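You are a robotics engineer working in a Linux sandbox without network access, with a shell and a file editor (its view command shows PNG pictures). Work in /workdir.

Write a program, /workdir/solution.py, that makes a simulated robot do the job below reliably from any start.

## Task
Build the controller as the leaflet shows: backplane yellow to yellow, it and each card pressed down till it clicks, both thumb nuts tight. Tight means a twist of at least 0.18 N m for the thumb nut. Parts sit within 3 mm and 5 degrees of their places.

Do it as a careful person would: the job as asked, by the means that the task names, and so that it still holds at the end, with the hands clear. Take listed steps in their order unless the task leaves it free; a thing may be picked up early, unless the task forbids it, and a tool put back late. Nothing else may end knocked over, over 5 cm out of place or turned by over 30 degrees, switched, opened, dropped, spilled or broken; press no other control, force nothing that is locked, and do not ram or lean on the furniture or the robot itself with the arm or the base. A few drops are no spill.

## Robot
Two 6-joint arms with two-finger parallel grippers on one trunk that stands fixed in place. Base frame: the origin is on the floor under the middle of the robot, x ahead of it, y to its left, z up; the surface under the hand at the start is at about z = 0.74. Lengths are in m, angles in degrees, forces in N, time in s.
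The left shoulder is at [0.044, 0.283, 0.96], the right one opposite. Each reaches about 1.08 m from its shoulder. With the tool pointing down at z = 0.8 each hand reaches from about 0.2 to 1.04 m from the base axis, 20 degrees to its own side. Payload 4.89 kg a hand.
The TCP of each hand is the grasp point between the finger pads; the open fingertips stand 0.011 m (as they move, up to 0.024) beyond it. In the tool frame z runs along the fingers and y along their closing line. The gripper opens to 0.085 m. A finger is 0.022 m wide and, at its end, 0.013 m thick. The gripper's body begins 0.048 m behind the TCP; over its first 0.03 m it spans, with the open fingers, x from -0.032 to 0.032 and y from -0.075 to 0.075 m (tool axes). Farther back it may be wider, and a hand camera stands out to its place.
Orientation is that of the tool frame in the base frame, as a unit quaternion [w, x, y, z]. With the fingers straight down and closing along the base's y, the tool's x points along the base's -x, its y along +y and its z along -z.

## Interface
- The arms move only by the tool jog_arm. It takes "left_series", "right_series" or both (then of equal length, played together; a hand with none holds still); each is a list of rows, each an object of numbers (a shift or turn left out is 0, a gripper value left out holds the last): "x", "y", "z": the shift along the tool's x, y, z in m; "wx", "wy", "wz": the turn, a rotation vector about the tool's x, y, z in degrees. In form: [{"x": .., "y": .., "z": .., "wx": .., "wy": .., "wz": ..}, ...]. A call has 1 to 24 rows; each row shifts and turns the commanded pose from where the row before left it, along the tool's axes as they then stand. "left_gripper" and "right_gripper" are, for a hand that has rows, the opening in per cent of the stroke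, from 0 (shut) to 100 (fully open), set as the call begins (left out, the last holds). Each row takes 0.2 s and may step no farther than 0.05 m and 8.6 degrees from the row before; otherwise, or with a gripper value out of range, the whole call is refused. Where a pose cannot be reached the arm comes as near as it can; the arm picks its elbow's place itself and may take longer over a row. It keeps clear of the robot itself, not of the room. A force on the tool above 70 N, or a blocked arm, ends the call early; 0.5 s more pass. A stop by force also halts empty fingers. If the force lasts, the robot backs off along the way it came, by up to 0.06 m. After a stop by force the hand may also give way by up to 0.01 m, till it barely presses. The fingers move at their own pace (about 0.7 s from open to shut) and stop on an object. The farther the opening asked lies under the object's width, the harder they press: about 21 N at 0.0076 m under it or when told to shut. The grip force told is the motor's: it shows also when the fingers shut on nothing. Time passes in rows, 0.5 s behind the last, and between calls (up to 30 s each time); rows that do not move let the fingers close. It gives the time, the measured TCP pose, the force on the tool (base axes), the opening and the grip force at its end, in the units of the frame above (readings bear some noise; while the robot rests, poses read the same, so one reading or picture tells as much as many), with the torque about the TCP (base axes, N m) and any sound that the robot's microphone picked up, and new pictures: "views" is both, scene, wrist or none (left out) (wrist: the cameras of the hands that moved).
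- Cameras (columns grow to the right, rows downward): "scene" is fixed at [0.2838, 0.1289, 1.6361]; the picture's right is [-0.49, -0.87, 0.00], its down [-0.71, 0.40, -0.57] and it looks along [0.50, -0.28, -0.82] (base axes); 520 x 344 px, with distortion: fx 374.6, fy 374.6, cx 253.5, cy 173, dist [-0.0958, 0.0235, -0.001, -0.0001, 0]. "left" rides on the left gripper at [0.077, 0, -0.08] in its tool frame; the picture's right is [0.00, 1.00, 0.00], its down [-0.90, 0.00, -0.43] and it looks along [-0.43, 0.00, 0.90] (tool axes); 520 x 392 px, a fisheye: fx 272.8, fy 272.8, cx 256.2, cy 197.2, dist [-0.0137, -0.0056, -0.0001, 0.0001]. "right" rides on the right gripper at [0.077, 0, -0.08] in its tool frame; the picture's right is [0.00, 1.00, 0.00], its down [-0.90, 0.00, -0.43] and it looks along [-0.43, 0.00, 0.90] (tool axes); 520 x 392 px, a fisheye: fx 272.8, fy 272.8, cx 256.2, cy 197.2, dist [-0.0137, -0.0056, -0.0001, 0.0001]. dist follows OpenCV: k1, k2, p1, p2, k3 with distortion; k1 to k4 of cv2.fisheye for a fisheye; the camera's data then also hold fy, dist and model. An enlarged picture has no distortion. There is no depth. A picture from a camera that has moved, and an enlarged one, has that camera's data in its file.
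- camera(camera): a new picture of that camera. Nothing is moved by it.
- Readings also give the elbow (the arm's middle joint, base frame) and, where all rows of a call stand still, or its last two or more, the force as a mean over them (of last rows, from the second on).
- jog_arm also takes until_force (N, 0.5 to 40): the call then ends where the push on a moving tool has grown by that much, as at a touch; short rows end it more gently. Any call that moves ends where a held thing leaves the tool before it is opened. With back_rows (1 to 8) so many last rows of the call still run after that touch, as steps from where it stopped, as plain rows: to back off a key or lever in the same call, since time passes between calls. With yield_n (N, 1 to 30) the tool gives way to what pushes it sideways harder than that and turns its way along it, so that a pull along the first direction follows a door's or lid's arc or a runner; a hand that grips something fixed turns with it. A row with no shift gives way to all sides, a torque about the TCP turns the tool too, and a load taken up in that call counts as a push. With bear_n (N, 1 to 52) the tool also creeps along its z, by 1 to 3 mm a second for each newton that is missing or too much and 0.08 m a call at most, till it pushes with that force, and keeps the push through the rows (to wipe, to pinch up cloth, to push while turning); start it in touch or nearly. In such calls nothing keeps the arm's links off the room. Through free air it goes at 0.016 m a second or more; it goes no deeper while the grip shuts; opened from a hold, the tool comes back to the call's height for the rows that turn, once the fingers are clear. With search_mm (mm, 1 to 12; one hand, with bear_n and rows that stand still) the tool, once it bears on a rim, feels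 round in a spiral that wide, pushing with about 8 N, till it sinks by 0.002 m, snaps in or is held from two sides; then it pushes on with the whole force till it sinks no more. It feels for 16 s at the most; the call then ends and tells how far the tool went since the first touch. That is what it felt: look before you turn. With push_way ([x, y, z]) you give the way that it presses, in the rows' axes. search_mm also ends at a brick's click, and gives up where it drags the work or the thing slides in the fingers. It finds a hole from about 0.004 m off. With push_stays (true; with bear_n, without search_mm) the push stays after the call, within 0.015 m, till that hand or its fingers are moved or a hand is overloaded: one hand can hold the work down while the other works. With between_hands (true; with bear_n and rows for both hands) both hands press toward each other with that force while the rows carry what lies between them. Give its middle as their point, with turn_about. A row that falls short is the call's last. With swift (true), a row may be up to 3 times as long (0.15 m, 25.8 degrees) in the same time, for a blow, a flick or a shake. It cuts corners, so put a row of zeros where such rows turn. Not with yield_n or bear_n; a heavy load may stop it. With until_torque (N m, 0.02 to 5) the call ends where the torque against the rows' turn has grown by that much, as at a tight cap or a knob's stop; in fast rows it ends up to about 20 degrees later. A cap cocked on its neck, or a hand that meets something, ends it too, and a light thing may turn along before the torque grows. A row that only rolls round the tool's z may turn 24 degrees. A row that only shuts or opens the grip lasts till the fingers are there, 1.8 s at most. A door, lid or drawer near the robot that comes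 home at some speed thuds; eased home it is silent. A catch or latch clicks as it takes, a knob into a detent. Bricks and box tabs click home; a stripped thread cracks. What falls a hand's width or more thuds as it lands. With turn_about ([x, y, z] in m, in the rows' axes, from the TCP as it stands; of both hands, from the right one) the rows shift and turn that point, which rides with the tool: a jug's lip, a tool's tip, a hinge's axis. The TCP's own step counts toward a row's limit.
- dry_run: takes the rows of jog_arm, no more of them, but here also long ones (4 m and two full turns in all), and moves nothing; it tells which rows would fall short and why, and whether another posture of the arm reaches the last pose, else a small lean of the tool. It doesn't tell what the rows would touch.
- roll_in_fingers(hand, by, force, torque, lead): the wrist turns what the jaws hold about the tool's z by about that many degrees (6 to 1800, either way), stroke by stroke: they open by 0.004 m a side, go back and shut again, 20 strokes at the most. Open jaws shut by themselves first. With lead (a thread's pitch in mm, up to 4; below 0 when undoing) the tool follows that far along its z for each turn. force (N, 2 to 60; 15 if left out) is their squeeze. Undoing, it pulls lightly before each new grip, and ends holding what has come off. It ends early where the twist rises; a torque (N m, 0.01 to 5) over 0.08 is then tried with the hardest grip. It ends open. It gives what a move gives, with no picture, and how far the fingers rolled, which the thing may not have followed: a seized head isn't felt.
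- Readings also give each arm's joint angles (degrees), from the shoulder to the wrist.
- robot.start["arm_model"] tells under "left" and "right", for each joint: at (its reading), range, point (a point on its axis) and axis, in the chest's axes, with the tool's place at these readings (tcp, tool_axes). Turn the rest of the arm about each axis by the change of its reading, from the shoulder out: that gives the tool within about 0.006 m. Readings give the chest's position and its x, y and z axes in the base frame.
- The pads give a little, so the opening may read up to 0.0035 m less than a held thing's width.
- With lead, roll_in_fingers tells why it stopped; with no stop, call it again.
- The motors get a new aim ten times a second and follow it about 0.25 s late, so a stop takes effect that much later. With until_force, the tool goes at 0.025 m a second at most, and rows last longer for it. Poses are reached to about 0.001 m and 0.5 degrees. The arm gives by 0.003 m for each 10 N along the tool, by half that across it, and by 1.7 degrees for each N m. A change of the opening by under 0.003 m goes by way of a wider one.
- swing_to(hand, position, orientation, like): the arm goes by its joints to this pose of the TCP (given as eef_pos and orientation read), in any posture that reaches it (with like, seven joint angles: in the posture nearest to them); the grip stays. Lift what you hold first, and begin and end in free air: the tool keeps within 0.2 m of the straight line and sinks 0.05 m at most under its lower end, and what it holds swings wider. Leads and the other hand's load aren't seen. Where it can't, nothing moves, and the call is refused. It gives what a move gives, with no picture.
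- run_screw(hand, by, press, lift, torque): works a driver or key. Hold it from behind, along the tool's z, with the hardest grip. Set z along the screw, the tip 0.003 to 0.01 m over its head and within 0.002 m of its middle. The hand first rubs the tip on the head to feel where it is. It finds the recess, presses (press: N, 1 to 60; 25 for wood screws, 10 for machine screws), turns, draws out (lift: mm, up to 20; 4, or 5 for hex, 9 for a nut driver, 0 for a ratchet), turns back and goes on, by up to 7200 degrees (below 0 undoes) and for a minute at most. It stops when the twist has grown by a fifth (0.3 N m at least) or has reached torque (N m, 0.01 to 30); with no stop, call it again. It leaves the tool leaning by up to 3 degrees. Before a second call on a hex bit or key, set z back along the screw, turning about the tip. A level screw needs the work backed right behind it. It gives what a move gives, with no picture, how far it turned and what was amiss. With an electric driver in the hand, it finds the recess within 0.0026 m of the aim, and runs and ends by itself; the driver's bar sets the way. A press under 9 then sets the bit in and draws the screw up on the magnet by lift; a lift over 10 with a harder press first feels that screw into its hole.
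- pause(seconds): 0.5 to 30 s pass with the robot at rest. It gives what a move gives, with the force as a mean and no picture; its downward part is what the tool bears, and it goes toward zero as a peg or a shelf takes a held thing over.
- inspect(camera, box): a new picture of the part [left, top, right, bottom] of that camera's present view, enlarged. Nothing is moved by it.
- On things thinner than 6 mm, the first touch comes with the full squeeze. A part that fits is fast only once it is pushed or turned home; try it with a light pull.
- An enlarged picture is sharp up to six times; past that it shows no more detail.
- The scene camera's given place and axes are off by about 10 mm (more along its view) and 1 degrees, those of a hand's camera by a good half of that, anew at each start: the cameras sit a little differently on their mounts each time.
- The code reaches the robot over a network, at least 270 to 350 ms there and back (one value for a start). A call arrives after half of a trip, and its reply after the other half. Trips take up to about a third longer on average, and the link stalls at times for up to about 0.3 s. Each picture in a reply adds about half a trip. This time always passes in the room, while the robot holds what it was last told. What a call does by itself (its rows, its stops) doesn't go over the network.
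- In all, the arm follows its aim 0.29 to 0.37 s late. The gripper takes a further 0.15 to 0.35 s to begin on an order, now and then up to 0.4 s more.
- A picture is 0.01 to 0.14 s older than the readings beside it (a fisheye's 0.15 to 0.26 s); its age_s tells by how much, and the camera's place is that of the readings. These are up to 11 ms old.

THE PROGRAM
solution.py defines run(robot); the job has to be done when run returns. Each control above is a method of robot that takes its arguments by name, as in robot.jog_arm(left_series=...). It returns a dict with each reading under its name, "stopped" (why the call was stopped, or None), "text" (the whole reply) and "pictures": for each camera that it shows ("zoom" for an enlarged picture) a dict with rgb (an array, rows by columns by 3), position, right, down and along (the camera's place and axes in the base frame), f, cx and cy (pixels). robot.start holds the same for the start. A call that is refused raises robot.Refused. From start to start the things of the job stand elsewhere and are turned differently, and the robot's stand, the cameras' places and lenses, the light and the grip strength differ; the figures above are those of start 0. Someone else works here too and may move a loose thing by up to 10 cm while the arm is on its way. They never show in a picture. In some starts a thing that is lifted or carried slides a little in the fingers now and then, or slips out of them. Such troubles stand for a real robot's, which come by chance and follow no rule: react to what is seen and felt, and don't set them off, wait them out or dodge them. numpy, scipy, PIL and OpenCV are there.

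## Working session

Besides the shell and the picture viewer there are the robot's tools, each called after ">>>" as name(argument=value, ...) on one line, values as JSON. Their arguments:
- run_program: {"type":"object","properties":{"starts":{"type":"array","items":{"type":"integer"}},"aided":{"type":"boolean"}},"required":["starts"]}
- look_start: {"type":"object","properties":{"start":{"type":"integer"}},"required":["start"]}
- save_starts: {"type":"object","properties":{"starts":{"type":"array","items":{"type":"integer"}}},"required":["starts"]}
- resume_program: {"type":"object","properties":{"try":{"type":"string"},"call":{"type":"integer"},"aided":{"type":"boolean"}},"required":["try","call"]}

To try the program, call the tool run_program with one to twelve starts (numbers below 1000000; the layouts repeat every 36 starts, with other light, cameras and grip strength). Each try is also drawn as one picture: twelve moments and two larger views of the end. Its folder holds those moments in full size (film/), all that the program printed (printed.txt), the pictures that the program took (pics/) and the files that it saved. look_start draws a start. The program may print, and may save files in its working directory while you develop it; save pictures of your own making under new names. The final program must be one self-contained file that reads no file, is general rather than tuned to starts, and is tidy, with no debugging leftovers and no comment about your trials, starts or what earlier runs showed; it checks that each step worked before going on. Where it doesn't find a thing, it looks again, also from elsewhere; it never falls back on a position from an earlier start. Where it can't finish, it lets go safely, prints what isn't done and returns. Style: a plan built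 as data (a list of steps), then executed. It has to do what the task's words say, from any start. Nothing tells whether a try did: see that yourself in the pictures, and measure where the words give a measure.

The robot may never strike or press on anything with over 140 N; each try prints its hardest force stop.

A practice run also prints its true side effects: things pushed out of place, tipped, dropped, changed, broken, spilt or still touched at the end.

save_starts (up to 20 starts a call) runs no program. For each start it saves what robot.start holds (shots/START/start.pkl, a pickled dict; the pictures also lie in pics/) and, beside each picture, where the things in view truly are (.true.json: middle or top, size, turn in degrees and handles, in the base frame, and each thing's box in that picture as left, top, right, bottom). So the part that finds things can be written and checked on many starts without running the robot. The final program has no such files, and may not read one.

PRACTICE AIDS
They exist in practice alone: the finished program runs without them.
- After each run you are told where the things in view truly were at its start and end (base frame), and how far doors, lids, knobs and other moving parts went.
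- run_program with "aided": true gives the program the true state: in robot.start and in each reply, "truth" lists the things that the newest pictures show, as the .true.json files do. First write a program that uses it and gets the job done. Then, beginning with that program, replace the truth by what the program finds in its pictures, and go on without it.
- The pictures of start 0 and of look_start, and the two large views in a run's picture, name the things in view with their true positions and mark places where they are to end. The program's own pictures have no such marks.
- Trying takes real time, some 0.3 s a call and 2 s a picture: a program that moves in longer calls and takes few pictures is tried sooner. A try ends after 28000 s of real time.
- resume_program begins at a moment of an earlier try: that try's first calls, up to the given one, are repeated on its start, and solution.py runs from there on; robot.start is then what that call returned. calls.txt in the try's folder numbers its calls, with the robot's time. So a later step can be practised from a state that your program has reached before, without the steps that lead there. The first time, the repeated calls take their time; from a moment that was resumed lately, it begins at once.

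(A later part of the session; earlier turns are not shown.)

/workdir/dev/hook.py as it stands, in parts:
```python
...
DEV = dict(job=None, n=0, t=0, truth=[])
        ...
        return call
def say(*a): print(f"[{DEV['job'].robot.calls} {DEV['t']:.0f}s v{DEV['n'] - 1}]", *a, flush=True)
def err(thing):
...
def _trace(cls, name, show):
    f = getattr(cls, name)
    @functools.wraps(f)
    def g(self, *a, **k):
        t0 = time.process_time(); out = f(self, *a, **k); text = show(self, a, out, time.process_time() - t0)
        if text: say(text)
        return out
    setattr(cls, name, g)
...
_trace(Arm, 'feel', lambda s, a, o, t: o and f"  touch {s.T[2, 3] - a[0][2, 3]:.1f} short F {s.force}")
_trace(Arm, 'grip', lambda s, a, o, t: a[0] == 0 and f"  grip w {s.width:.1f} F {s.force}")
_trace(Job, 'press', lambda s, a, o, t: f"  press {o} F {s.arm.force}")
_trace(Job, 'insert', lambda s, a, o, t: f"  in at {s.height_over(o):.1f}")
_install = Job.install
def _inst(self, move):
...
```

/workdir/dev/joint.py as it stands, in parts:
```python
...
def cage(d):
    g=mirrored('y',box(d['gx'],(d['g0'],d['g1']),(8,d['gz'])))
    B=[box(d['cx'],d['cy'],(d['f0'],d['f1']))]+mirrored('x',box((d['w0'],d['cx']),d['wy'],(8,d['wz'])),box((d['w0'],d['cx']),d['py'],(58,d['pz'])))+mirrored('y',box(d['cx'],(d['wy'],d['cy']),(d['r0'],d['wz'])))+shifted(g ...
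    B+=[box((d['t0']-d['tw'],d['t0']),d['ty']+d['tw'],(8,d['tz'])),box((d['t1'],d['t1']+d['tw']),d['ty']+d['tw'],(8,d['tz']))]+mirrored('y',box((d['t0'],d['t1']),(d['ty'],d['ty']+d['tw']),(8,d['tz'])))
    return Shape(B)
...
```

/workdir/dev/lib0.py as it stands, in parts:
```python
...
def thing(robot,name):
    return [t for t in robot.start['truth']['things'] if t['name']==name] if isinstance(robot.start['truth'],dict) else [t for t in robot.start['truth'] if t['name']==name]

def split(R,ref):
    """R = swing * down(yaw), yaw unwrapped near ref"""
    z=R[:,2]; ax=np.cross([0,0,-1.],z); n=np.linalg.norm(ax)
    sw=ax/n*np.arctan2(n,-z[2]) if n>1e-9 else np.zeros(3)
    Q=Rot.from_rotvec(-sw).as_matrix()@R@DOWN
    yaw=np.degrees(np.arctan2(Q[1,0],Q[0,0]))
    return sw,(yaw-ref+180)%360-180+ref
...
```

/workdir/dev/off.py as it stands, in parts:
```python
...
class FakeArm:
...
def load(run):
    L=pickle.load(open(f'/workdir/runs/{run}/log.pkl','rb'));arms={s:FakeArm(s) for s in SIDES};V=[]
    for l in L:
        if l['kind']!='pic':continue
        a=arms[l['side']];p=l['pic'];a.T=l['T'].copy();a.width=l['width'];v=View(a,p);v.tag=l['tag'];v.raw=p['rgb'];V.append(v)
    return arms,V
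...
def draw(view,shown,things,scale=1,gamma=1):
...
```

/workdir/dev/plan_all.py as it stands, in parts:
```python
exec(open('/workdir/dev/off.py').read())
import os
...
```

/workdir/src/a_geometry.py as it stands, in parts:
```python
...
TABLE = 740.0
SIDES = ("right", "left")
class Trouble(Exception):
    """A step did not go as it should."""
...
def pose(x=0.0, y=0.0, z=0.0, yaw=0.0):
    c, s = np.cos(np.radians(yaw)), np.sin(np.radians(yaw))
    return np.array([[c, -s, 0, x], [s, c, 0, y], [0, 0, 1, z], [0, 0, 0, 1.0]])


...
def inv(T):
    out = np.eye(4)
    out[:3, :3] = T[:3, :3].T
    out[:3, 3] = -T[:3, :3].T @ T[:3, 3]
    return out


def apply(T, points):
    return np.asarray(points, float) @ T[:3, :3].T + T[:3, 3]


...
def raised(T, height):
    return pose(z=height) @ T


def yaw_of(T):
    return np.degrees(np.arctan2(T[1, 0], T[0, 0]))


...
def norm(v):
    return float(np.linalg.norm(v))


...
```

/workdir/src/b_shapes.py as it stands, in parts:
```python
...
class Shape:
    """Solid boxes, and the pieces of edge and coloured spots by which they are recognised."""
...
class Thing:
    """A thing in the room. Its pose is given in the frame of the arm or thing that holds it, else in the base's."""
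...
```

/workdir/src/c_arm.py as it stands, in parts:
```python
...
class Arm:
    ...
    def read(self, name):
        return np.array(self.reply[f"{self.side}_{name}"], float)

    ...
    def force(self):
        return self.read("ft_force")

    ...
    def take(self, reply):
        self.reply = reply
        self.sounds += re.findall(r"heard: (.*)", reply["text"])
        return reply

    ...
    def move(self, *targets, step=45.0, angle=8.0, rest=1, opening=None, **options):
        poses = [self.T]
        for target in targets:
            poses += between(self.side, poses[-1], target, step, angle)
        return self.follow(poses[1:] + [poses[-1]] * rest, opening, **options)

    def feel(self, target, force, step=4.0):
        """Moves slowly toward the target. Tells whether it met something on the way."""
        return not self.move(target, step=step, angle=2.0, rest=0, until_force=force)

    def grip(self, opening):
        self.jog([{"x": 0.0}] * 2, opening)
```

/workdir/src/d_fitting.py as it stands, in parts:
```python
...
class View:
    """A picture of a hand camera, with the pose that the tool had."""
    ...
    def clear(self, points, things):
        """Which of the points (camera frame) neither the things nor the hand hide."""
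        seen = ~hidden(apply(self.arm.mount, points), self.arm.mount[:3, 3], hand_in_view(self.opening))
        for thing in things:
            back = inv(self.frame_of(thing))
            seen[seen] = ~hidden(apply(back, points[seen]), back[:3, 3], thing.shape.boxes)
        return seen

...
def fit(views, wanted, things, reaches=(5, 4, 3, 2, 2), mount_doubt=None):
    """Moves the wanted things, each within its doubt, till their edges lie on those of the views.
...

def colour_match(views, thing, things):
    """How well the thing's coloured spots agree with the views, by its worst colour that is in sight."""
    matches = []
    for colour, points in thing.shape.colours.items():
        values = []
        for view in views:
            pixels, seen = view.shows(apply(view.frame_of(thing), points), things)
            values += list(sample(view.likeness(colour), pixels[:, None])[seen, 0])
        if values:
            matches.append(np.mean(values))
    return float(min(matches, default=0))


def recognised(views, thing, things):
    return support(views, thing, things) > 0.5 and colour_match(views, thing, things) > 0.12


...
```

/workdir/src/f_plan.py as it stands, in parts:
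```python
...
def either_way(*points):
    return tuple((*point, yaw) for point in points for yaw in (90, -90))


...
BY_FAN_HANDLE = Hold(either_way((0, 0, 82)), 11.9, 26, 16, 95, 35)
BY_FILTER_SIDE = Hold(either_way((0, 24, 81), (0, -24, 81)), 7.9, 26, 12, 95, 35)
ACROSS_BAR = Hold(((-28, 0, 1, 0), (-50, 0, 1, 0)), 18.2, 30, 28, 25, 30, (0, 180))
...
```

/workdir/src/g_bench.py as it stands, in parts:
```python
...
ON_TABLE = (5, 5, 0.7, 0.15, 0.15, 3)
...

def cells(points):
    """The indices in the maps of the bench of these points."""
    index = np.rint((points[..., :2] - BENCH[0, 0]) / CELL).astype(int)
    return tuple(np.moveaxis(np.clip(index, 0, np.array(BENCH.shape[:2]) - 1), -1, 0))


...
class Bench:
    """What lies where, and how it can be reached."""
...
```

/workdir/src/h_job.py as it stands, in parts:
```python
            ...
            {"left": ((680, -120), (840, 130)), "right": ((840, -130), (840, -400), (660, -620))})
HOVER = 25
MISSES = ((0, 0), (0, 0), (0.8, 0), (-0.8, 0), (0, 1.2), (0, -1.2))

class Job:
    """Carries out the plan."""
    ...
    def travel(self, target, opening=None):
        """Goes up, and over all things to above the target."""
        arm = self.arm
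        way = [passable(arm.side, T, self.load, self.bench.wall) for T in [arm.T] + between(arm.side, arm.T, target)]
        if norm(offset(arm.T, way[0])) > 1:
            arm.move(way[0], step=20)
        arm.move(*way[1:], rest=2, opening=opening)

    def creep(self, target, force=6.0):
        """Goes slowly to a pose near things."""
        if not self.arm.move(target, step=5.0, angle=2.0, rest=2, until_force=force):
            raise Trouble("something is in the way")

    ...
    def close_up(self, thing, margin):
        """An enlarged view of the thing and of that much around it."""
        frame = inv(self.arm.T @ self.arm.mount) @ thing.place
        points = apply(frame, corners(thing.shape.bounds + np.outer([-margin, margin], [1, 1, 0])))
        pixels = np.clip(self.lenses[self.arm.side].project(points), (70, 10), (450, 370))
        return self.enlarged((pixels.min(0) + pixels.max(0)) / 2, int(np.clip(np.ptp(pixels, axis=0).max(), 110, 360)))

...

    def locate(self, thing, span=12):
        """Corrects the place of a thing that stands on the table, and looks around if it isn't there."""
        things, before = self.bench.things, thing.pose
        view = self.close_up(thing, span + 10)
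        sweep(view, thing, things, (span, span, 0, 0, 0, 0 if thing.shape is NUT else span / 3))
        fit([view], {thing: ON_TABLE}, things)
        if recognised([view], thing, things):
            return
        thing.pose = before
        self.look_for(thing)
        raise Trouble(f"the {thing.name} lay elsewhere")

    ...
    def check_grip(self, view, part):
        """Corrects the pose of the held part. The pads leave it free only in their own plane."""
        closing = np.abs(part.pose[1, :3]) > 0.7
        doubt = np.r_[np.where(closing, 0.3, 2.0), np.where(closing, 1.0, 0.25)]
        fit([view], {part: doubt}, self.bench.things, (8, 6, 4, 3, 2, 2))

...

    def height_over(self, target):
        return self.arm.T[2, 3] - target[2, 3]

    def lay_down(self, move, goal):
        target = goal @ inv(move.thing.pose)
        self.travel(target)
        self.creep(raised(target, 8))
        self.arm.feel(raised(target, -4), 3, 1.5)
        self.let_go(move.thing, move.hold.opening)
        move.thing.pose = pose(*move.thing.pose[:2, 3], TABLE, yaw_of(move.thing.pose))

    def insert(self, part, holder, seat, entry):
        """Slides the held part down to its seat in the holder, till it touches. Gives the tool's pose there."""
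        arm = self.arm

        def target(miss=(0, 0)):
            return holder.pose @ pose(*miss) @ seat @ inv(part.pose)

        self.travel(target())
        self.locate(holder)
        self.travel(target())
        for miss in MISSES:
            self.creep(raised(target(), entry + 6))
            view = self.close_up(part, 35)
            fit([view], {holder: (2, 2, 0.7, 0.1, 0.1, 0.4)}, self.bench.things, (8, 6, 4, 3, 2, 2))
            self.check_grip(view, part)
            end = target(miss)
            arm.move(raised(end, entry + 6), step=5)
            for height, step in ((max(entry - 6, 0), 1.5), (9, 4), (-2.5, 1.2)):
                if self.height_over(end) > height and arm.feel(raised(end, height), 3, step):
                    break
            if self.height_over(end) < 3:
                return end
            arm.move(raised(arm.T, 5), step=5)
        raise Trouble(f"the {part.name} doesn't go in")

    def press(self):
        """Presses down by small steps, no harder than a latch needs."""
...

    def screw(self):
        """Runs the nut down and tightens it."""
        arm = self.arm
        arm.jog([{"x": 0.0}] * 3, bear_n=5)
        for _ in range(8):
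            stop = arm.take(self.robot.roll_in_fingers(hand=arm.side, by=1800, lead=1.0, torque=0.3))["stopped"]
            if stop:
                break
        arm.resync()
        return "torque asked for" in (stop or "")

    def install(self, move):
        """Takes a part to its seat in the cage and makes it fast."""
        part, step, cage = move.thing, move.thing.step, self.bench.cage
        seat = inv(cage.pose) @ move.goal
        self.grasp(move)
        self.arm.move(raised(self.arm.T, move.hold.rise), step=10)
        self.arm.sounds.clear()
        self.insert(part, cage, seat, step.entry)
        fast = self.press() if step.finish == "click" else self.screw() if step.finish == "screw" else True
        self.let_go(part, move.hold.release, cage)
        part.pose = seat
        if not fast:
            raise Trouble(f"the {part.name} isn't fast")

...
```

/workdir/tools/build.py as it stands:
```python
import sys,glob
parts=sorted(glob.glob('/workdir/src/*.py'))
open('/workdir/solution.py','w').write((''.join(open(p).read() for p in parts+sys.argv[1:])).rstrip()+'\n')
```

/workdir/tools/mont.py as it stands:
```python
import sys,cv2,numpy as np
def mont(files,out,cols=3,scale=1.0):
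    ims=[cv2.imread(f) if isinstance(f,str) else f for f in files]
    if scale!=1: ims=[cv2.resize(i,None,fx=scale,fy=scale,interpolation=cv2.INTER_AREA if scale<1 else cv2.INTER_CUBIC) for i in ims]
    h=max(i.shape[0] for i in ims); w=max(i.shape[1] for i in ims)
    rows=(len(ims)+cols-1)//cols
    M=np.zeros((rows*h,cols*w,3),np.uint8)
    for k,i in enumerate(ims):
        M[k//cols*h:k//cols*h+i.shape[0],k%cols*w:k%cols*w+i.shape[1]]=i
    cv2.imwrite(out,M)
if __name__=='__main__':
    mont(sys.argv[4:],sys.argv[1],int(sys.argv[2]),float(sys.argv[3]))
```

>>> resume_program(try="022_start5", call=94)

```text
start 5: the program ran to its end; ended at 292 s after 31 calls; force stops 0; side effects: none; picture: runs/023_start5/film.png
truly, at the start (base frame, m): card cage middle [0.726, -0.148, 0.799], turned -102.0 degrees; fan cassette middle [0.86, -0.405, 0.792], turned -90.0 degrees; air filter middle [0.86, -0.355, 0.792], turned -90.0 degrees; retaining bar middle [0.893, -0.1, 0.745], turned 96.0 degrees; backplane middle [0.697, -0.446, 0.746], turned -64.0 degrees; red plug-in card middle [0.74, 0.129, 0.788], turned -90.0 degrees; blue plug-in card middle [0.74, 0.234, 0.788], turned -90.0 degrees; white plug-in card middle [0.74, 0.064, 0.788], turned -90.0 degrees; green plug-in card middle [0.74, 0.2, 0.788], turned -90.0 degrees; green plug-in card middle [0.74, 0.098, 0.788], turned -90.0 degrees; yellow plug-in card middle [0.74, 0.164, 0.788], turned -90.0 degrees; thumb nut middle [0.939, 0.246, 0.747], turned -172.0 degrees; thumb nut middle [0.901, -0.279, 0.747], turned 177.0 degrees
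truly, at the end (base frame, m): card cage middle [0.726, -0.148, 0.799], turned -102.0 degrees; fan cassette middle [0.86, -0.405, 0.792], turned -90.0 degrees; air filter middle [0.86, -0.355, 0.792], turned -90.0 degrees; retaining bar middle [0.893, -0.1, 0.745], turned 96.0 degrees; backplane middle [0.731, -0.12, 0.758], turned -102.0 degrees; red plug-in card middle [0.745, -0.055, 0.801], turned -102.0 degrees; blue plug-in card middle [0.74, 0.234, 0.788], turned -90.0 degrees; white plug-in card middle [0.74, 0.064, 0.788], turned -90.0 degrees; green plug-in card middle [0.74, 0.2, 0.788], turned -90.0 degrees; green plug-in card middle [0.74, 0.098, 0.788], turned -90.0 degrees; yellow plug-in card middle [0.74, 0.164, 0.788], turned -90.0 degrees; thumb nut middle [0.939, 0.246, 0.747], turned -172.0 degrees; thumb nut middle [0.901, -0.279, 0.747], turned 177.0 degrees; leaflet middle [1.104, -0.199, 0.873], turned -93.0 degrees
still 234.9 d [0.  0.  0.1] Ftool [0.1 0.1 0.1] M [ 0.8 -1.2 -2. ] w 0.2 16.3
open 236.8 d [0.  0.  0.1] Ftool [-0.4  0.4 -0.1] M [ 0.8 -1.2 -2. ] w 16.2 0.1
still 238.9 d [0.  0.  0.1] Ftool [ 0.3 -0.5  0.6] M [ 0.8 -1.2 -2. ] w 16.2 0.1
up 241.2 d [0.6 0.1 0.4] Ftool [-0.3 -1.6 -0. ] M [0.4 2.  4. ] w 16.2 0.1
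```

```bash
cd /workdir && cat >> dev/off.py <<'E'
def restore(state):
    arms={s:FakeArm(s) for s in SIDES};b=Bench();b.sought=[];things=[]
    for s,(T,mount,tc,w) in state['arms'].items(): a=arms[s];a.T,a.mount,a.table_colour,a.width=T,mount,tc,w
    for name,shape,p,h,k in state['things']:
        t=b.cage if name=='cage' else b.parts[k] if k is not None else Thing(name,eval(shape));t.pose=p;things.append(t)
    for t,(_,_,_,h,_) in zip(things,state['things']): t.holder=None if h is None else arms[h] if isinstance(h,str) else things[h]
    b.things=things
    return b,arms,arms[state['side']]
def getview(run,n):
    d=pickle.load(open(f'/workdir/runs/{run}/view{n:03}.pkl','rb'));b,arms,arm=restore(d['state'])
    v=View(arm,d['pic']);v.raw=d['pic']['rgb'];v.truth=d['truth'];v.call=d['call']
    return b,v
def getstate(run,n):
    d=pickle.load(open(f'/workdir/runs/{run}/state{n:03}.pkl','rb'));b,arms,arm=restore(d['state'])
    b.table=d['table'];b.wall=[Thing('wall',Shape(w,spacing=400),pose(z=TABLE)) for w in d['wall']]
    return b,arms
E
cat > dev/see.py <<'E'
exec(open('/workdir/dev/off.py').read())
# see.py out cols scale overlay run:n,n,n ...
ims=[]
for a in sys.argv[5:]:
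    run,ns=a.split(':')
    for n in ns.split(','):
        b,v=getview(run,int(n));im=draw(v,b.things if sys.argv[4]=='1' else [],b.things,float(sys.argv[3]))
        cv2.putText(im,f'{run} v{n}',(4,14),0,.45,(0,255,255));ims.append(im)
mont(ims,f'/workdir/v/{sys.argv[1]}.png',int(sys.argv[2]))
E
python3 dev/see.py a 3 1 0 022_start1:50,52,54,19,25,15
```

```text
(no output)
```

View /workdir/v/a.png

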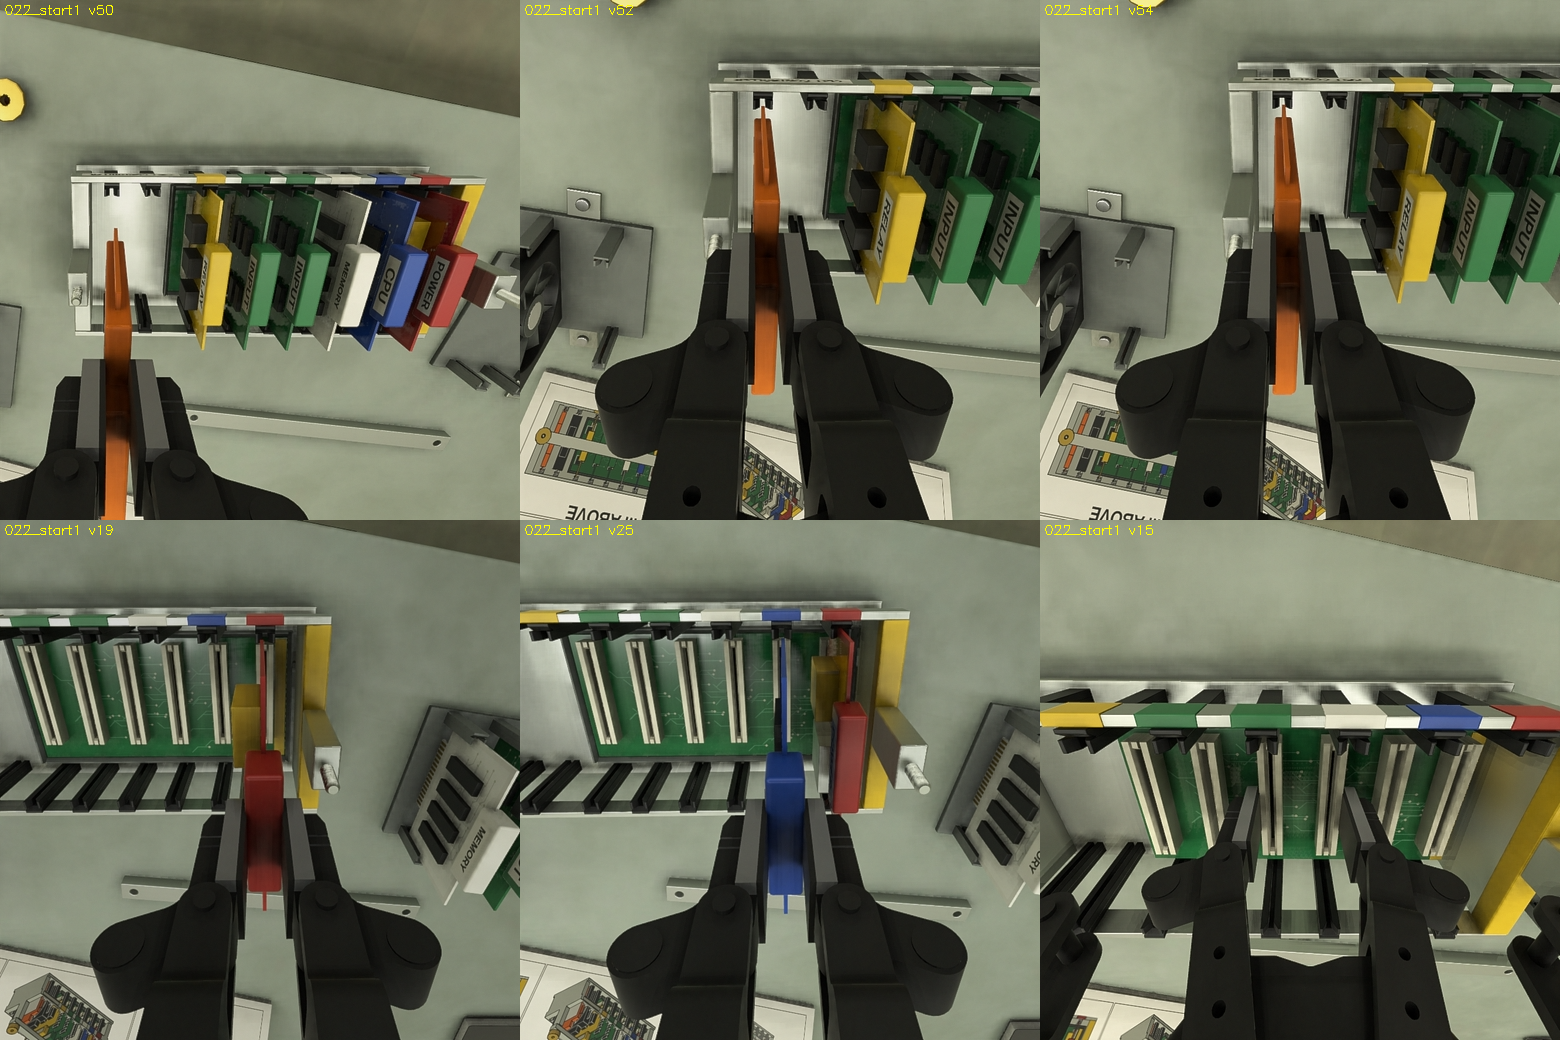

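```bash
cd /workdir && python3 - <<'E'
exec(open('dev/off.py').read())
ims=[]
for n,box_ in ((52,(215,70,345,150)),(15,(60,190,260,270)),(19,(20,225,220,305)),(25,(215,85,345,165))):
    b,v=getview('022_start1',n);x0,y0,x1,y1=box_
    im=cv2.resize(v.raw[y0:y1,x0:x1,::-1],None,fx=700/(x1-x0),fy=700/(x1-x0),interpolation=cv2.INTER_CUBIC)
    ims.append((255*(im/255.)**0.5).astype('uint8'))
mont(ims,'v/a.png',2)
print({t['name']:t['size'] for t in v.truth})
E
```

```text
{'card cage': [0.26, 0.116, 0.118], 'fan cassette': [0.018, 0.1, 0.094], 'air filter': [0.008, 0.1, 0.094], 'retaining bar': [0.27, 0.018, 0.01], 'backplane': [0.168, 0.082, 0.012], 'red plug-in card': [0.018, 0.1, 0.087], 'blue plug-in card': [0.012, 0.1, 0.087], 'white plug-in card': [0.012, 0.1, 0.087], 'green plug-in card': [0.012, 0.1, 0.087], 'yellow plug-in card': [0.017, 0.1, 0.087], 'thumb nut': [0.027, 0.027, 0.014], 'leaflet': [0.42, 0.193, 0.265]}
```

View /workdir/v/a.png

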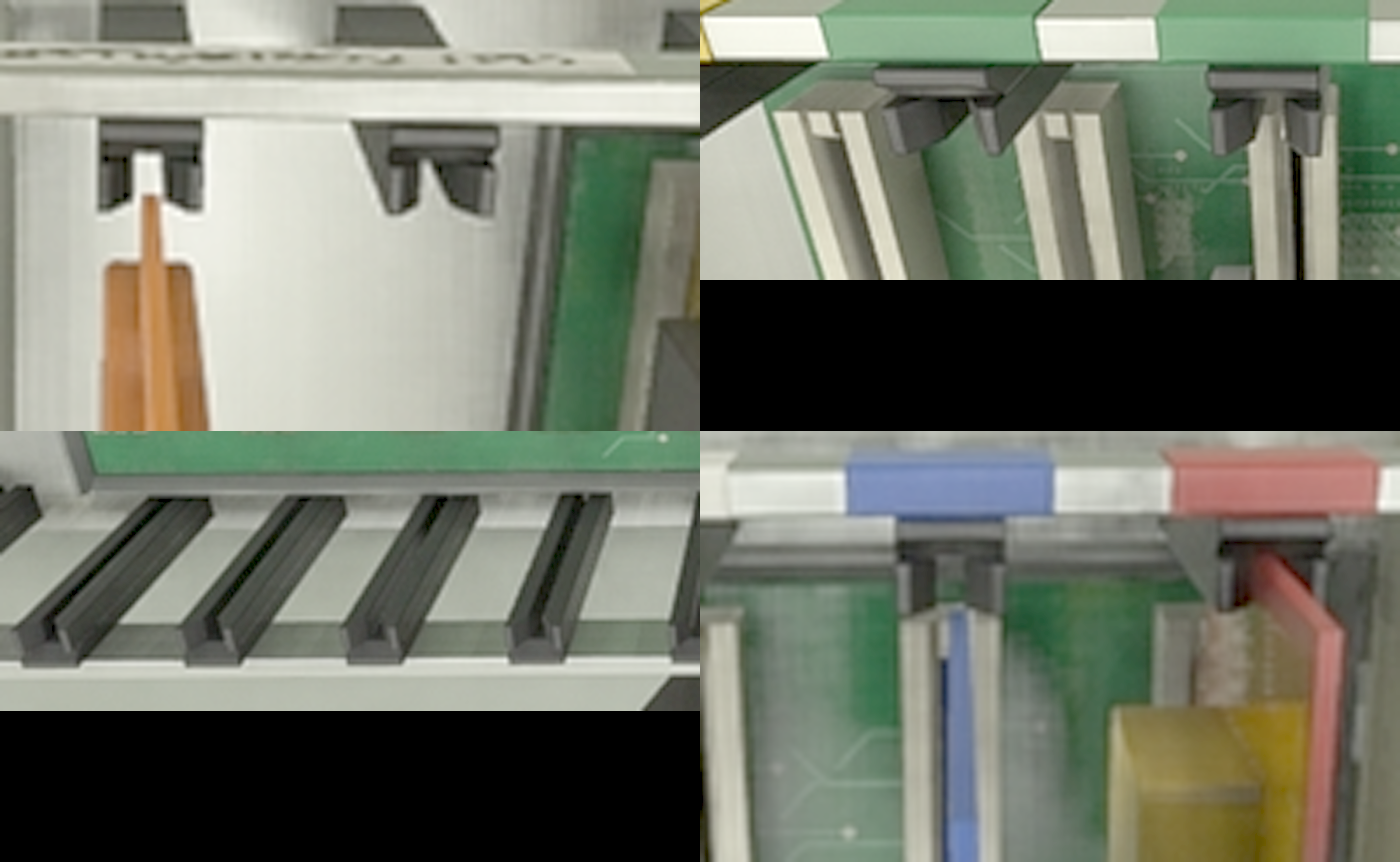

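```bash
cd /workdir && python3 - <<'E'
p='/workdir/src/h_job.py';s=open(p).read()
a=s.index('    def insert(self');b=s.index('    def screw(self')
s=s[:a]+'''    def ease(self, depth):
        """Presses down by small steps and gives way sideways. Tells whether nothing snapped or held it up."""
        arm = self.arm
        for _ in range(round(depth / 0.7)):
            if "snap" in arm.sounds or arm.force[2] > PRESS:
                return False
            aside = arm.force[:2] * 0.2 * max(0, 1 - 1.0 / norm(arm.force[:2]))
            arm.move(pose(*aside, -0.7) @ arm.T, rest=3)
        return True

    def slide_down(self, floor, entry):
        """Lowers the held part till it snaps in or is held up. Gives the height that the tool has over the floor."""
        arm = self.arm
        for height, step in ((entry - 6, 1.5), (10, 4), (-6, 1.2)):
            while arm.T[2, 3] > floor + height + 0.1 and "snap" not in arm.sounds:
                if arm.feel(raised(arm.T, floor + height - arm.T[2, 3]), 3, step) and not self.ease(6):
                    return arm.T[2, 3] + max(0, arm.force[2]) / STIFFNESS - floor
        return arm.T[2, 3] - floor

    def insert(self, part, holder, seat, entry, click=False):
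        """Slides the held part down to its seat in the holder."""
        arm = self.arm

        def target(miss=(0, 0)):
            return holder.pose @ pose(*miss) @ seat @ inv(part.pose)

        self.travel(target())
        self.locate(holder)
        self.travel(target())
        for miss in MISSES:
            self.creep(raised(target(), entry + 6))
            view = self.close_up(part, 35)
            self.settle(view, holder, (2, 2, 0.7, 0.1, 0.1, 0.4))
            self.check_grip(view, part)
            end = target(miss)
            arm.move(raised(end, entry + 6), step=5)
            arm.sounds.clear()
            height = self.slide_down(end[2, 3], entry)
            if "snap" in arm.sounds if click else abs(height) < 4:
                return
            arm.move(raised(arm.T, 8), step=3)
        raise Trouble(f"the {part.name} doesn't go in")

'''+s[b:]
s=s.replace('''        self.arm.sounds.clear()
        self.insert(part, cage, seat, step.entry)
        fast = self.press() if step.finish == "click" else self.screw() if step.finish == "screw" else True
''','''        self.insert(part, cage, seat, step.entry, step.finish == "click")
        fast = step.finish != "screw" or self.screw()
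''')
s=s.replace('''    def height_over(self, target):
        return self.arm.T[2, 3] - target[2, 3]

''','')
s=s.replace('''        fit([view], {thing: ON_TABLE}, things)
        if recognised([view], thing, things):
            return
''','''        if self.settle(view, thing, ON_TABLE):
            return
''')
s=s.replace('''    def locate(self''','''    def settle(self, view, thing, doubt):
        """Fits a thing that stands on the table to the view. Tells whether it is recognised there."""
        things = self.bench.things
        fit([view], {thing: doubt}, things, (8, 6, 4, 3, 2, 2))
        there = recognised([view], thing, things)
        thing.pose = on_table(thing.pose)
        return there

    def locate(self''')
s=s.replace('pose(*move.thing.pose[:2, 3], TABLE, yaw_of(move.thing.pose))','on_table(move.thing.pose)')
s=s.replace('HOVER = 25\n','HOVER, PRESS, STIFFNESS = 25, 8.0, 2.3\n')
open(p,'w').write(s)
p='/workdir/src/g_bench.py';s=open(p).read()
s=s.replace('''def cells(points):''','''def on_table(T):
    return pose(*T[:2, 3], TABLE, yaw_of(T))


def cells(points):''')
open(p,'w').write(s)
p='/workdir/src/d_fitting.py';s=open(p).read()
s=s.replace('''    """How well the thing's coloured spots agree with the views, by its worst colour that is in sight."""''','''    """How well the thing's coloured spots agree with the views, by the worst colour in sight; else the default."""''')
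s=s.replace('def colour_match(views, thing, things):','def colour_match(views, thing, things, default=0):').replace('min(matches, default=0)','min(matches, default=default)')
s=s.replace('colour_match(views, thing, things) > 0.12','colour_match(views, thing, things, 1) > 0.12')
open(p,'w').write(s)
p='/workdir/src/c_arm.py';s=open(p).read()
s=s.replace('''self.sounds += re.findall(r"heard: (.*)", reply["text"])''','''self.sounds += re.findall(r"\\w+", " ".join(re.findall(r"heard: (.*)", reply["text"])))''')
open(p,'w').write(s)
p='/workdir/src/f_plan.py';s=open(p).read()
s=s.replace('either_way((0, 24, 81), (0, -24, 81))','either_way((0, 30, 70), (0, -30, 70))')
open(p,'w').write(s)
p='/workdir/dev/hook.py';s=open(p).read()
s=s.replace('''*a, flush=True)''','''*a, file=DEV.setdefault('f', open('log.txt', 'a')), flush=True)
_print = print
def print(*a, **k):
    _print(*a, **k)
    if not k: say('>>', *a)''')
s=s.replace('''_trace(Job, 'press', lambda s, a, o, t: f"  press {o} F {s.arm.force}")
_trace(Job, 'insert', lambda s, a, o, t: f"  in at {s.height_over(o):.1f}")
''','''def ft(a): return f"Ft {a.T[:3, :3].T @ a.force} M {a.T[:3, :3].T @ a.read('wrist_torque') * 100} w {a.width:.1f}"
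_trace(Job, 'ease', lambda s, a, o, t: f"  ease {o} {ft(s.arm)}")
_trace(Job, 'slide_down', lambda s, a, o, t: f"  down at {o:.1f}")
''')
s=s.replace('''a[0] == 0 and f"  grip w {s.width:.1f} F {s.force}")''','''f"  grip {a[0]} {ft(s)}")''')
open(p,'w').write(s)
E
cat > dev/x2.py <<'E'
_lg = Job.let_go
def _let_go(self, thing, opening, holder=None):
    a = self.arm; a.sounds.clear()
    _lg(self, thing, opening, holder)
    if 'pop' in a.sounds and holder:
        k = self.bench.parts.index(thing); a.grip(0)
        R = a.T.copy()
        for part in self.bench.parts[max(1, k - 1):k + 1]:
            top = apply(self.bench.cage.pose, [part.step.x, 0, 14.5 + 86.6])
            T = R.copy(); T[:3, 3] = top - 24 * R[:3, 2]
            a.move(raised(T, 15)); a.sounds.clear()
            a.feel(raised(T, -4), 2, 1.0); self.ease(6)
            say('DIAG', part.name, a.sounds)
            a.move(raised(T, 15), step=3)
Job.let_go = _let_go
E
python3 tools/build.py dev/hook.py dev/x2.py && python3 -c "import solution"
```

```text
(no output)
```

>>> run_program(starts=[0,1,3,4,6,7], aided=true)

```text
start 0: the program ran to its end; ended at 1240 s after 400 calls; force stops 0; side effects: none; picture: runs/024_start0/film.png
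truly, at the start (base frame, m): card cage middle [0.712, -0.15, 0.799], turned 119.0 degrees; fan cassette middle [0.86, -0.405, 0.792], turned -90.0 degrees; air filter middle [0.86, -0.355, 0.792], turned -90.0 degrees; retaining bar middle [0.885, -0.136, 0.745], turned 103.0 degrees; backplane middle [0.705, -0.486, 0.746], turned -53.0 degrees; red plug-in card middle [0.74, 0.129, 0.788], turned -90.0 degrees; blue plug-in card middle [0.74, 0.234, 0.788], turned -90.0 degrees; white plug-in card middle [0.74, 0.064, 0.788], turned -90.0 degrees; green plug-in card middle [0.74, 0.2, 0.788], turned -90.0 degrees; green plug-in card middle [0.74, 0.098, 0.788], turned -90.0 degrees; yellow plug-in card middle [0.74, 0.164, 0.788], turned -90.0 degrees; thumb nut middle [0.907, 0.066, 0.747], turned 131.0 degrees; thumb nut middle [0.994, 0.095, 0.747], turned -70.0 degrees
truly, at the end (base frame, m): card cage middle [0.712, -0.149, 0.799], turned 119.0 degrees; fan cassette middle [0.674, -0.081, 0.795], turned 119.0 degrees; air filter middle [0.662, -0.059, 0.795], turned 119.0 degrees; retaining bar middle [0.711, -0.15, 0.847], turned 119.0 degrees; backplane middle [0.725, -0.174, 0.757], turned 119.0 degrees; red plug-in card middle [0.758, -0.233, 0.799], turned 119.0 degrees; blue plug-in card middle [0.746, -0.211, 0.799], turned 119.0 degrees; white plug-in card middle [0.732, -0.186, 0.799], turned 119.0 degrees; green plug-in card middle [0.718, -0.162, 0.799], turned 119.0 degrees; green plug-in card middle [0.705, -0.137, 0.799], turned 119.0 degrees; yellow plug-in card middle [0.69, -0.111, 0.799], turned 119.0 degrees; thumb nut middle [0.772, -0.258, 0.859], turned -53.0 degrees; thumb nut middle [0.652, -0.041, 0.859], turned 89.0 degrees
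The controller is built.

start 1: the program ran to its end; ended at 1407 s after 461 calls; force stops 0; side effects: none; picture: runs/024_start1/film.png
truly, at the start (base frame, m): card cage middle [0.762, -0.164, 0.799], turned -80.0 degrees; fan cassette middle [0.91, -0.405, 0.792], turned -90.0 degrees; air filter middle [0.91, -0.355, 0.792], turned -90.0 degrees; retaining bar middle [0.935, -0.029, 0.745], turned -87.0 degrees; backplane middle [0.797, -0.515, 0.746], turned 153.0 degrees; red plug-in card middle [0.79, 0.129, 0.788], turned -90.0 degrees; blue plug-in card middle [0.79, 0.234, 0.788], turned -90.0 degrees; white plug-in card middle [0.79, 0.064, 0.788], turned -90.0 degrees; green plug-in card middle [0.79, 0.2, 0.788], turned -90.0 degrees; green plug-in card middle [0.79, 0.098, 0.788], turned -90.0 degrees; yellow plug-in card middle [0.79, 0.164, 0.788], turned -90.0 degrees; thumb nut middle [1.009, 0.116, 0.747], turned 30.0 degrees; thumb nut middle [0.947, 0.183, 0.747], turned -48.0 degrees
truly, at the end (base frame, m): card cage middle [0.76, -0.164, 0.799], turned -80.0 degrees; fan cassette middle [0.773, -0.241, 0.795], turned -80.0 degrees; air filter middle [0.778, -0.266, 0.795], turned -80.0 degrees; retaining bar middle [0.76, -0.165, 0.847], turned -80.0 degrees; backplane middle [0.755, -0.137, 0.757], turned -80.0 degrees; red plug-in card middle [0.743, -0.071, 0.799], turned -80.0 degrees; blue plug-in card middle [0.748, -0.095, 0.799], turned -80.0 degrees; white plug-in card middle [0.752, -0.123, 0.799], turned -81.0 degrees; green plug-in card middle [0.757, -0.15, 0.799], turned -81.0 degrees; green plug-in card middle [0.762, -0.178, 0.799], turned -80.0 degrees; yellow plug-in card middle [0.767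, -0.208, 0.799], turned -80.0 degrees; thumb nut middle [0.781, -0.286, 0.859], turned 178.0 degrees; thumb nut middle [0.739, -0.042, 0.859], turned 91.0 degrees
the thumb nut lay elsewhere; trying again
The controller is built.

start 3: the program crashed; ended at 514 s after 205 calls; force stops 0; side effects: cc card2 is still touched; picture: runs/024_start3/film.png
truly, at the start (base frame, m): card cage middle [0.894, -0.214, 0.799], turned -93.0 degrees; fan cassette middle [0.91, -0.505, 0.792], turned -90.0 degrees; air filter middle [0.91, -0.455, 0.792], turned -90.0 degrees; retaining bar middle [0.741, -0.222, 0.745], turned 107.0 degrees; backplane middle [0.758, -0.489, 0.746], turned -81.0 degrees; red plug-in card middle [0.79, 0.029, 0.788], turned -90.0 degrees; blue plug-in card middle [0.79, 0.134, 0.788], turned -90.0 degrees; white plug-in card middle [0.79, -0.036, 0.788], turned -90.0 degrees; green plug-in card middle [0.79, 0.1, 0.788], turned -90.0 degrees; green plug-in card middle [0.79, -0.002, 0.788], turned -90.0 degrees; yellow plug-in card middle [0.79, 0.064, 0.788], turned -90.0 degrees; thumb nut middle [0.905, 0.122, 0.747], turned -175.0 degrees; thumb nut middle [0.933, 0.196, 0.747], turned -121.0 degrees
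truly, at the end (base frame, m): card cage middle [0.877, -0.213, 0.799], turned -93.0 degrees; fan cassette middle [0.91, -0.505, 0.792], turned -90.0 degrees; air filter middle [0.91, -0.455, 0.792], turned -90.0 degrees; retaining bar middle [0.741, -0.222, 0.745], turned 107.0 degrees; backplane middle [0.878, -0.185, 0.757], turned -93.0 degrees; red plug-in card middle [0.881, -0.118, 0.799], turned -93.0 degrees; blue plug-in card middle [0.88, -0.143, 0.799], turned -93.0 degrees; white plug-in card middle [0.879, -0.172, 0.827], turned -93.0 degrees; green plug-in card middle [0.79, 0.1, 0.788], turned -90.0 degrees; green plug-in card middle [0.79, -0.002, 0.788], turned -90.0 degrees; yellow plug-in card middle [0.79, 0.064, 0.788], turned -90.0 degrees; thumb nut middle [0.712, 0.203, 0.747], turned -135.0 degrees; thumb nut middle [0.696, -0.265, 0.747], turned -162.0 degrees; leaflet middle [1.144, -0.341, 0.873], turned -97.0 degrees; short blue capsule middle [0.784, 0.75, 0.825], turned -180.0 degrees
the thumb nut lay elsewhere; trying again
the fingers don't get around the backplane; trying again
Traceback (most recent call last):
  File "solution.py", line 1433, in run
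    job.build()
    ~~~~~~~~~^^
  File "solution.py", line 1420, in build
    self.advance()
    ~~~~~~~~~~~~^^
  File "solution.py", line 1409, in advance
    return self.install(move)
           ~~~~~~~~~~~~^^^^^^
  File "solution.py", line 1503, in _inst
    return _install(self, move)
  File "solution.py", line 1373, in install
    self.insert(part, cage, seat, step.entry, step.finish == "click")
    ~~~~~~~~~~~^^^^^^^^^^^^^^^^^^^^^^^^^^^^^^^^^^^^^^^^^^^^^^^^^^^^^^
  File "solution.py", line 1350, in insert
    height = self.slide_down(end[2, 3], entry)
  File "solution.py", line 1487, in g
    t0 = time.process_time(); out = f(self, *a, **k); text = show(self, a, out, time.process_time() - t0)
                                    ~^^^^^^^^^^^^^^^
  File "solution.py", line 1328, in slide_down
    if arm.feel(raised(arm.T, floor + height - arm.T[2, 3]), 3, step) and not self.ease(6):
                                                                              ~~~~~~~~~^^^
  File "solution.py", line 1487, in g
    t0 = time.process_time(); out = f(self, *a, **k); text = show(self, a, out, time.process_time() - t0)
                                    ~^^^^^^^^^^^^^^^
  File "solution.py", line 1319, in ease
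    aside = arm.force[:2] * 0.2 * max(0, 1 - 1.0 / norm(arm.force[:2]))
                                             ~~~~^~~~~~~~~~~~~~~~~~~~~
ZeroDivisionError: float division by zero

start 4: the program ran to its end; ended at 380 s after 85 calls; force stops 0; side effects: none; picture: runs/024_start4/film.png
truly, at the start (base frame, m): card cage middle [0.698, -0.233, 0.799], turned 98.0 degrees; fan cassette middle [0.86, -0.455, 0.792], turned -90.0 degrees; air filter middle [0.86, -0.405, 0.792], turned -90.0 degrees; retaining bar middle [0.86, -0.141, 0.745], turned -114.0 degrees; backplane middle [0.683, -0.544, 0.746], turned -31.0 degrees; red plug-in card middle [0.74, 0.079, 0.788], turned -90.0 degrees; blue plug-in card middle [0.74, 0.184, 0.788], turned -90.0 degrees; white plug-in card middle [0.74, 0.014, 0.788], turned -90.0 degrees; green plug-in card middle [0.74, 0.15, 0.788], turned -90.0 degrees; green plug-in card middle [0.74, 0.048, 0.788], turned -90.0 degrees; yellow plug-in card middle [0.74, 0.114, 0.788], turned -90.0 degrees; thumb nut middle [1.009, -0.069, 0.747], turned -154.0 degrees; thumb nut middle [1.006, -0.242, 0.747], turned 142.0 degrees
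truly, at the end (base frame, m): card cage middle [0.698, -0.233, 0.799], turned 98.0 degrees; fan cassette middle [0.86, -0.455, 0.792], turned -90.0 degrees; air filter middle [0.86, -0.405, 0.792], turned -90.0 degrees; retaining bar middle [0.86, -0.141, 0.745], turned -114.0 degrees; backplane middle [0.702, -0.261, 0.757], turned 98.0 degrees; red plug-in card middle [0.74, 0.079, 0.788], turned -90.0 degrees; blue plug-in card middle [0.74, 0.184, 0.788], turned -90.0 degrees; white plug-in card middle [0.74, 0.014, 0.788], turned -90.0 degrees; green plug-in card middle [0.74, 0.15, 0.788], turned -90.0 degrees; green plug-in card middle [0.74, 0.048, 0.788], turned -90.0 degrees; yellow plug-in card middle [0.74, 0.114, 0.788], turned -90.0 degrees; thumb nut middle [0.806, -0.086, 0.747], turned -34.0 degrees; thumb nut middle [0.876, -0.3, 0.747], turned 141.0 degrees; short blue capsule middle [0.734, 0.8, 0.825], turned 180.0 degrees
the red card is out of reach; trying again
the red card is out of reach; trying again
the red card is out of reach; trying again
the red card is out of reach; trying again
the red card is out of reach; trying again
the red card is out of reach; trying again
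Not done: red card, blue card, white card, green card, green card, yellow card, air filter, fan cassette, retaining bar, thumb nut, thumb nut

start 6: the program ran to its end; ended at 387 s after 82 calls; force stops 0; side effects: none; picture: runs/024_start6/film.png
truly, at the start (base frame, m): card cage middle [0.774, -0.271, 0.799], turned -90.0 degrees; fan cassette middle [0.86, -0.555, 0.792], turned -90.0 degrees; air filter middle [0.86, -0.505, 0.792], turned -90.0 degrees; retaining bar middle [0.931, -0.31, 0.745], turned 114.0 degrees; backplane middle [0.695, -0.54, 0.746], turned 113.0 degrees; red plug-in card middle [0.74, -0.021, 0.788], turned -90.0 degrees; blue plug-in card middle [0.74, 0.084, 0.788], turned -90.0 degrees; white plug-in card middle [0.74, -0.086, 0.788], turned -90.0 degrees; green plug-in card middle [0.74, 0.05, 0.788], turned -90.0 degrees; green plug-in card middle [0.74, -0.052, 0.788], turned -90.0 degrees; yellow plug-in card middle [0.74, 0.014, 0.788], turned -90.0 degrees; thumb nut middle [0.643, -0.013, 0.747], turned 0.0 degrees; thumb nut middle [0.908, -0.114, 0.747], turned -80.0 degrees
truly, at the end (base frame, m): card cage middle [0.774, -0.271, 0.799], turned -90.0 degrees; fan cassette middle [0.86, -0.555, 0.792], turned -90.0 degrees; air filter middle [0.86, -0.505, 0.792], turned -90.0 degrees; retaining bar middle [0.931, -0.31, 0.745], turned 114.0 degrees; backplane middle [0.774, -0.243, 0.757], turned -90.0 degrees; red plug-in card middle [0.74, -0.021, 0.788], turned -90.0 degrees; blue plug-in card middle [0.74, 0.084, 0.788], turned -90.0 degrees; white plug-in card middle [0.74, -0.086, 0.788], turned -90.0 degrees; green plug-in card middle [0.74, 0.05, 0.788], turned -90.0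 degrees; green plug-in card middle [0.74, -0.052, 0.788], turned -90.0 degrees; yellow plug-in card middle [0.74, 0.014, 0.788], turned -90.0 degrees; thumb nut middle [0.643, -0.013, 0.747], turned 0.0 degrees; thumb nut middle [0.908, -0.114, 0.747], turned -80.0 degrees; short blue capsule middle [0.734, 0.7, 0.825], turned -180.0 degrees
the backplane lay elsewhere; trying again
the red card is out of reach; trying again
the red card is out of reach; trying again
the red card is out of reach; trying again
the red card is out of reach; trying again
the red card is out of reach; trying again
Not done: red card, blue card, white card, green card, green card, yellow card, air filter, fan cassette, retaining bar, thumb nut, thumb nut

start 7: the program ran to its end; ended at 90 s after 27 calls; force stops 0; side effects: none; picture: runs/024_start7/film.png
truly, at the start (base frame, m): card cage middle [0.843, -0.166, 0.799], turned 11.0 degrees; fan cassette middle [0.86, -0.355, 0.792], turned -90.0 degrees; air filter middle [0.86, -0.305, 0.792], turned -90.0 degrees; retaining bar middle [0.936, 0.166, 0.745], turned 100.0 degrees; backplane middle [0.747, -0.492, 0.746], turned -89.0 degrees; red plug-in card middle [0.74, 0.179, 0.788], turned -90.0 degrees; blue plug-in card middle [0.74, 0.284, 0.788], turned -90.0 degrees; white plug-in card middle [0.74, 0.114, 0.788], turned -90.0 degrees; green plug-in card middle [0.74, 0.25, 0.788], turned -90.0 degrees; green plug-in card middle [0.74, 0.148, 0.788], turned -90.0 degrees; yellow plug-in card middle [0.74, 0.214, 0.788], turned -90.0 degrees; thumb nut middle [0.758, 0.042, 0.747], turned -109.0 degrees; thumb nut middle [0.652, 0.037, 0.747], turned -133.0 degrees
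truly, at the end (base frame, m): card cage middle [0.843, -0.166, 0.799], turned 11.0 degrees; fan cassette middle [0.86, -0.355, 0.792], turned -90.0 degrees; air filter middle [0.86, -0.306, 0.792], turned -90.0 degrees; retaining bar middle [0.936, 0.166, 0.745], turned 100.0 degrees; backplane middle [0.798, -0.269, 0.776], turned 15.0 degrees; red plug-in card middle [0.74, 0.179, 0.788], turned -90.0 degrees; blue plug-in card middle [0.74, 0.284, 0.788], turned -90.0 degrees; white plug-in card middle [0.74, 0.114, 0.788], turned -90.0 degrees; green plug-in card middle [0.74, 0.25, 0.788], turned -90.0 degrees; green plug-in card middle [0.74, 0.148, 0.788], turned -90.0 degrees; yellow plug-in card middle [0.74, 0.214, 0.788], turned -90.0 degrees; thumb nut middle [0.758, 0.042, 0.747], turned -109.0 degrees; thumb nut middle [0.652, 0.037, 0.747], turned -133.0 degrees; leaflet middle [1.148, -0.155, 0.873], turned -83.0 degrees
the right arm was held up (stopped in row 15 (right hand): the held thing left the tool; the commanded pose is now the measured one); trying again
Stopped: the right arm was held up (stopped in row 15 (right hand): the held thing left the tool; the commanded pose is now the measured one).
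Not done: backplane, red card, blue card, white card, green card, green card, yellow card, air filter, fan cassette, retaining bar, thumb nut, thumb nut
```

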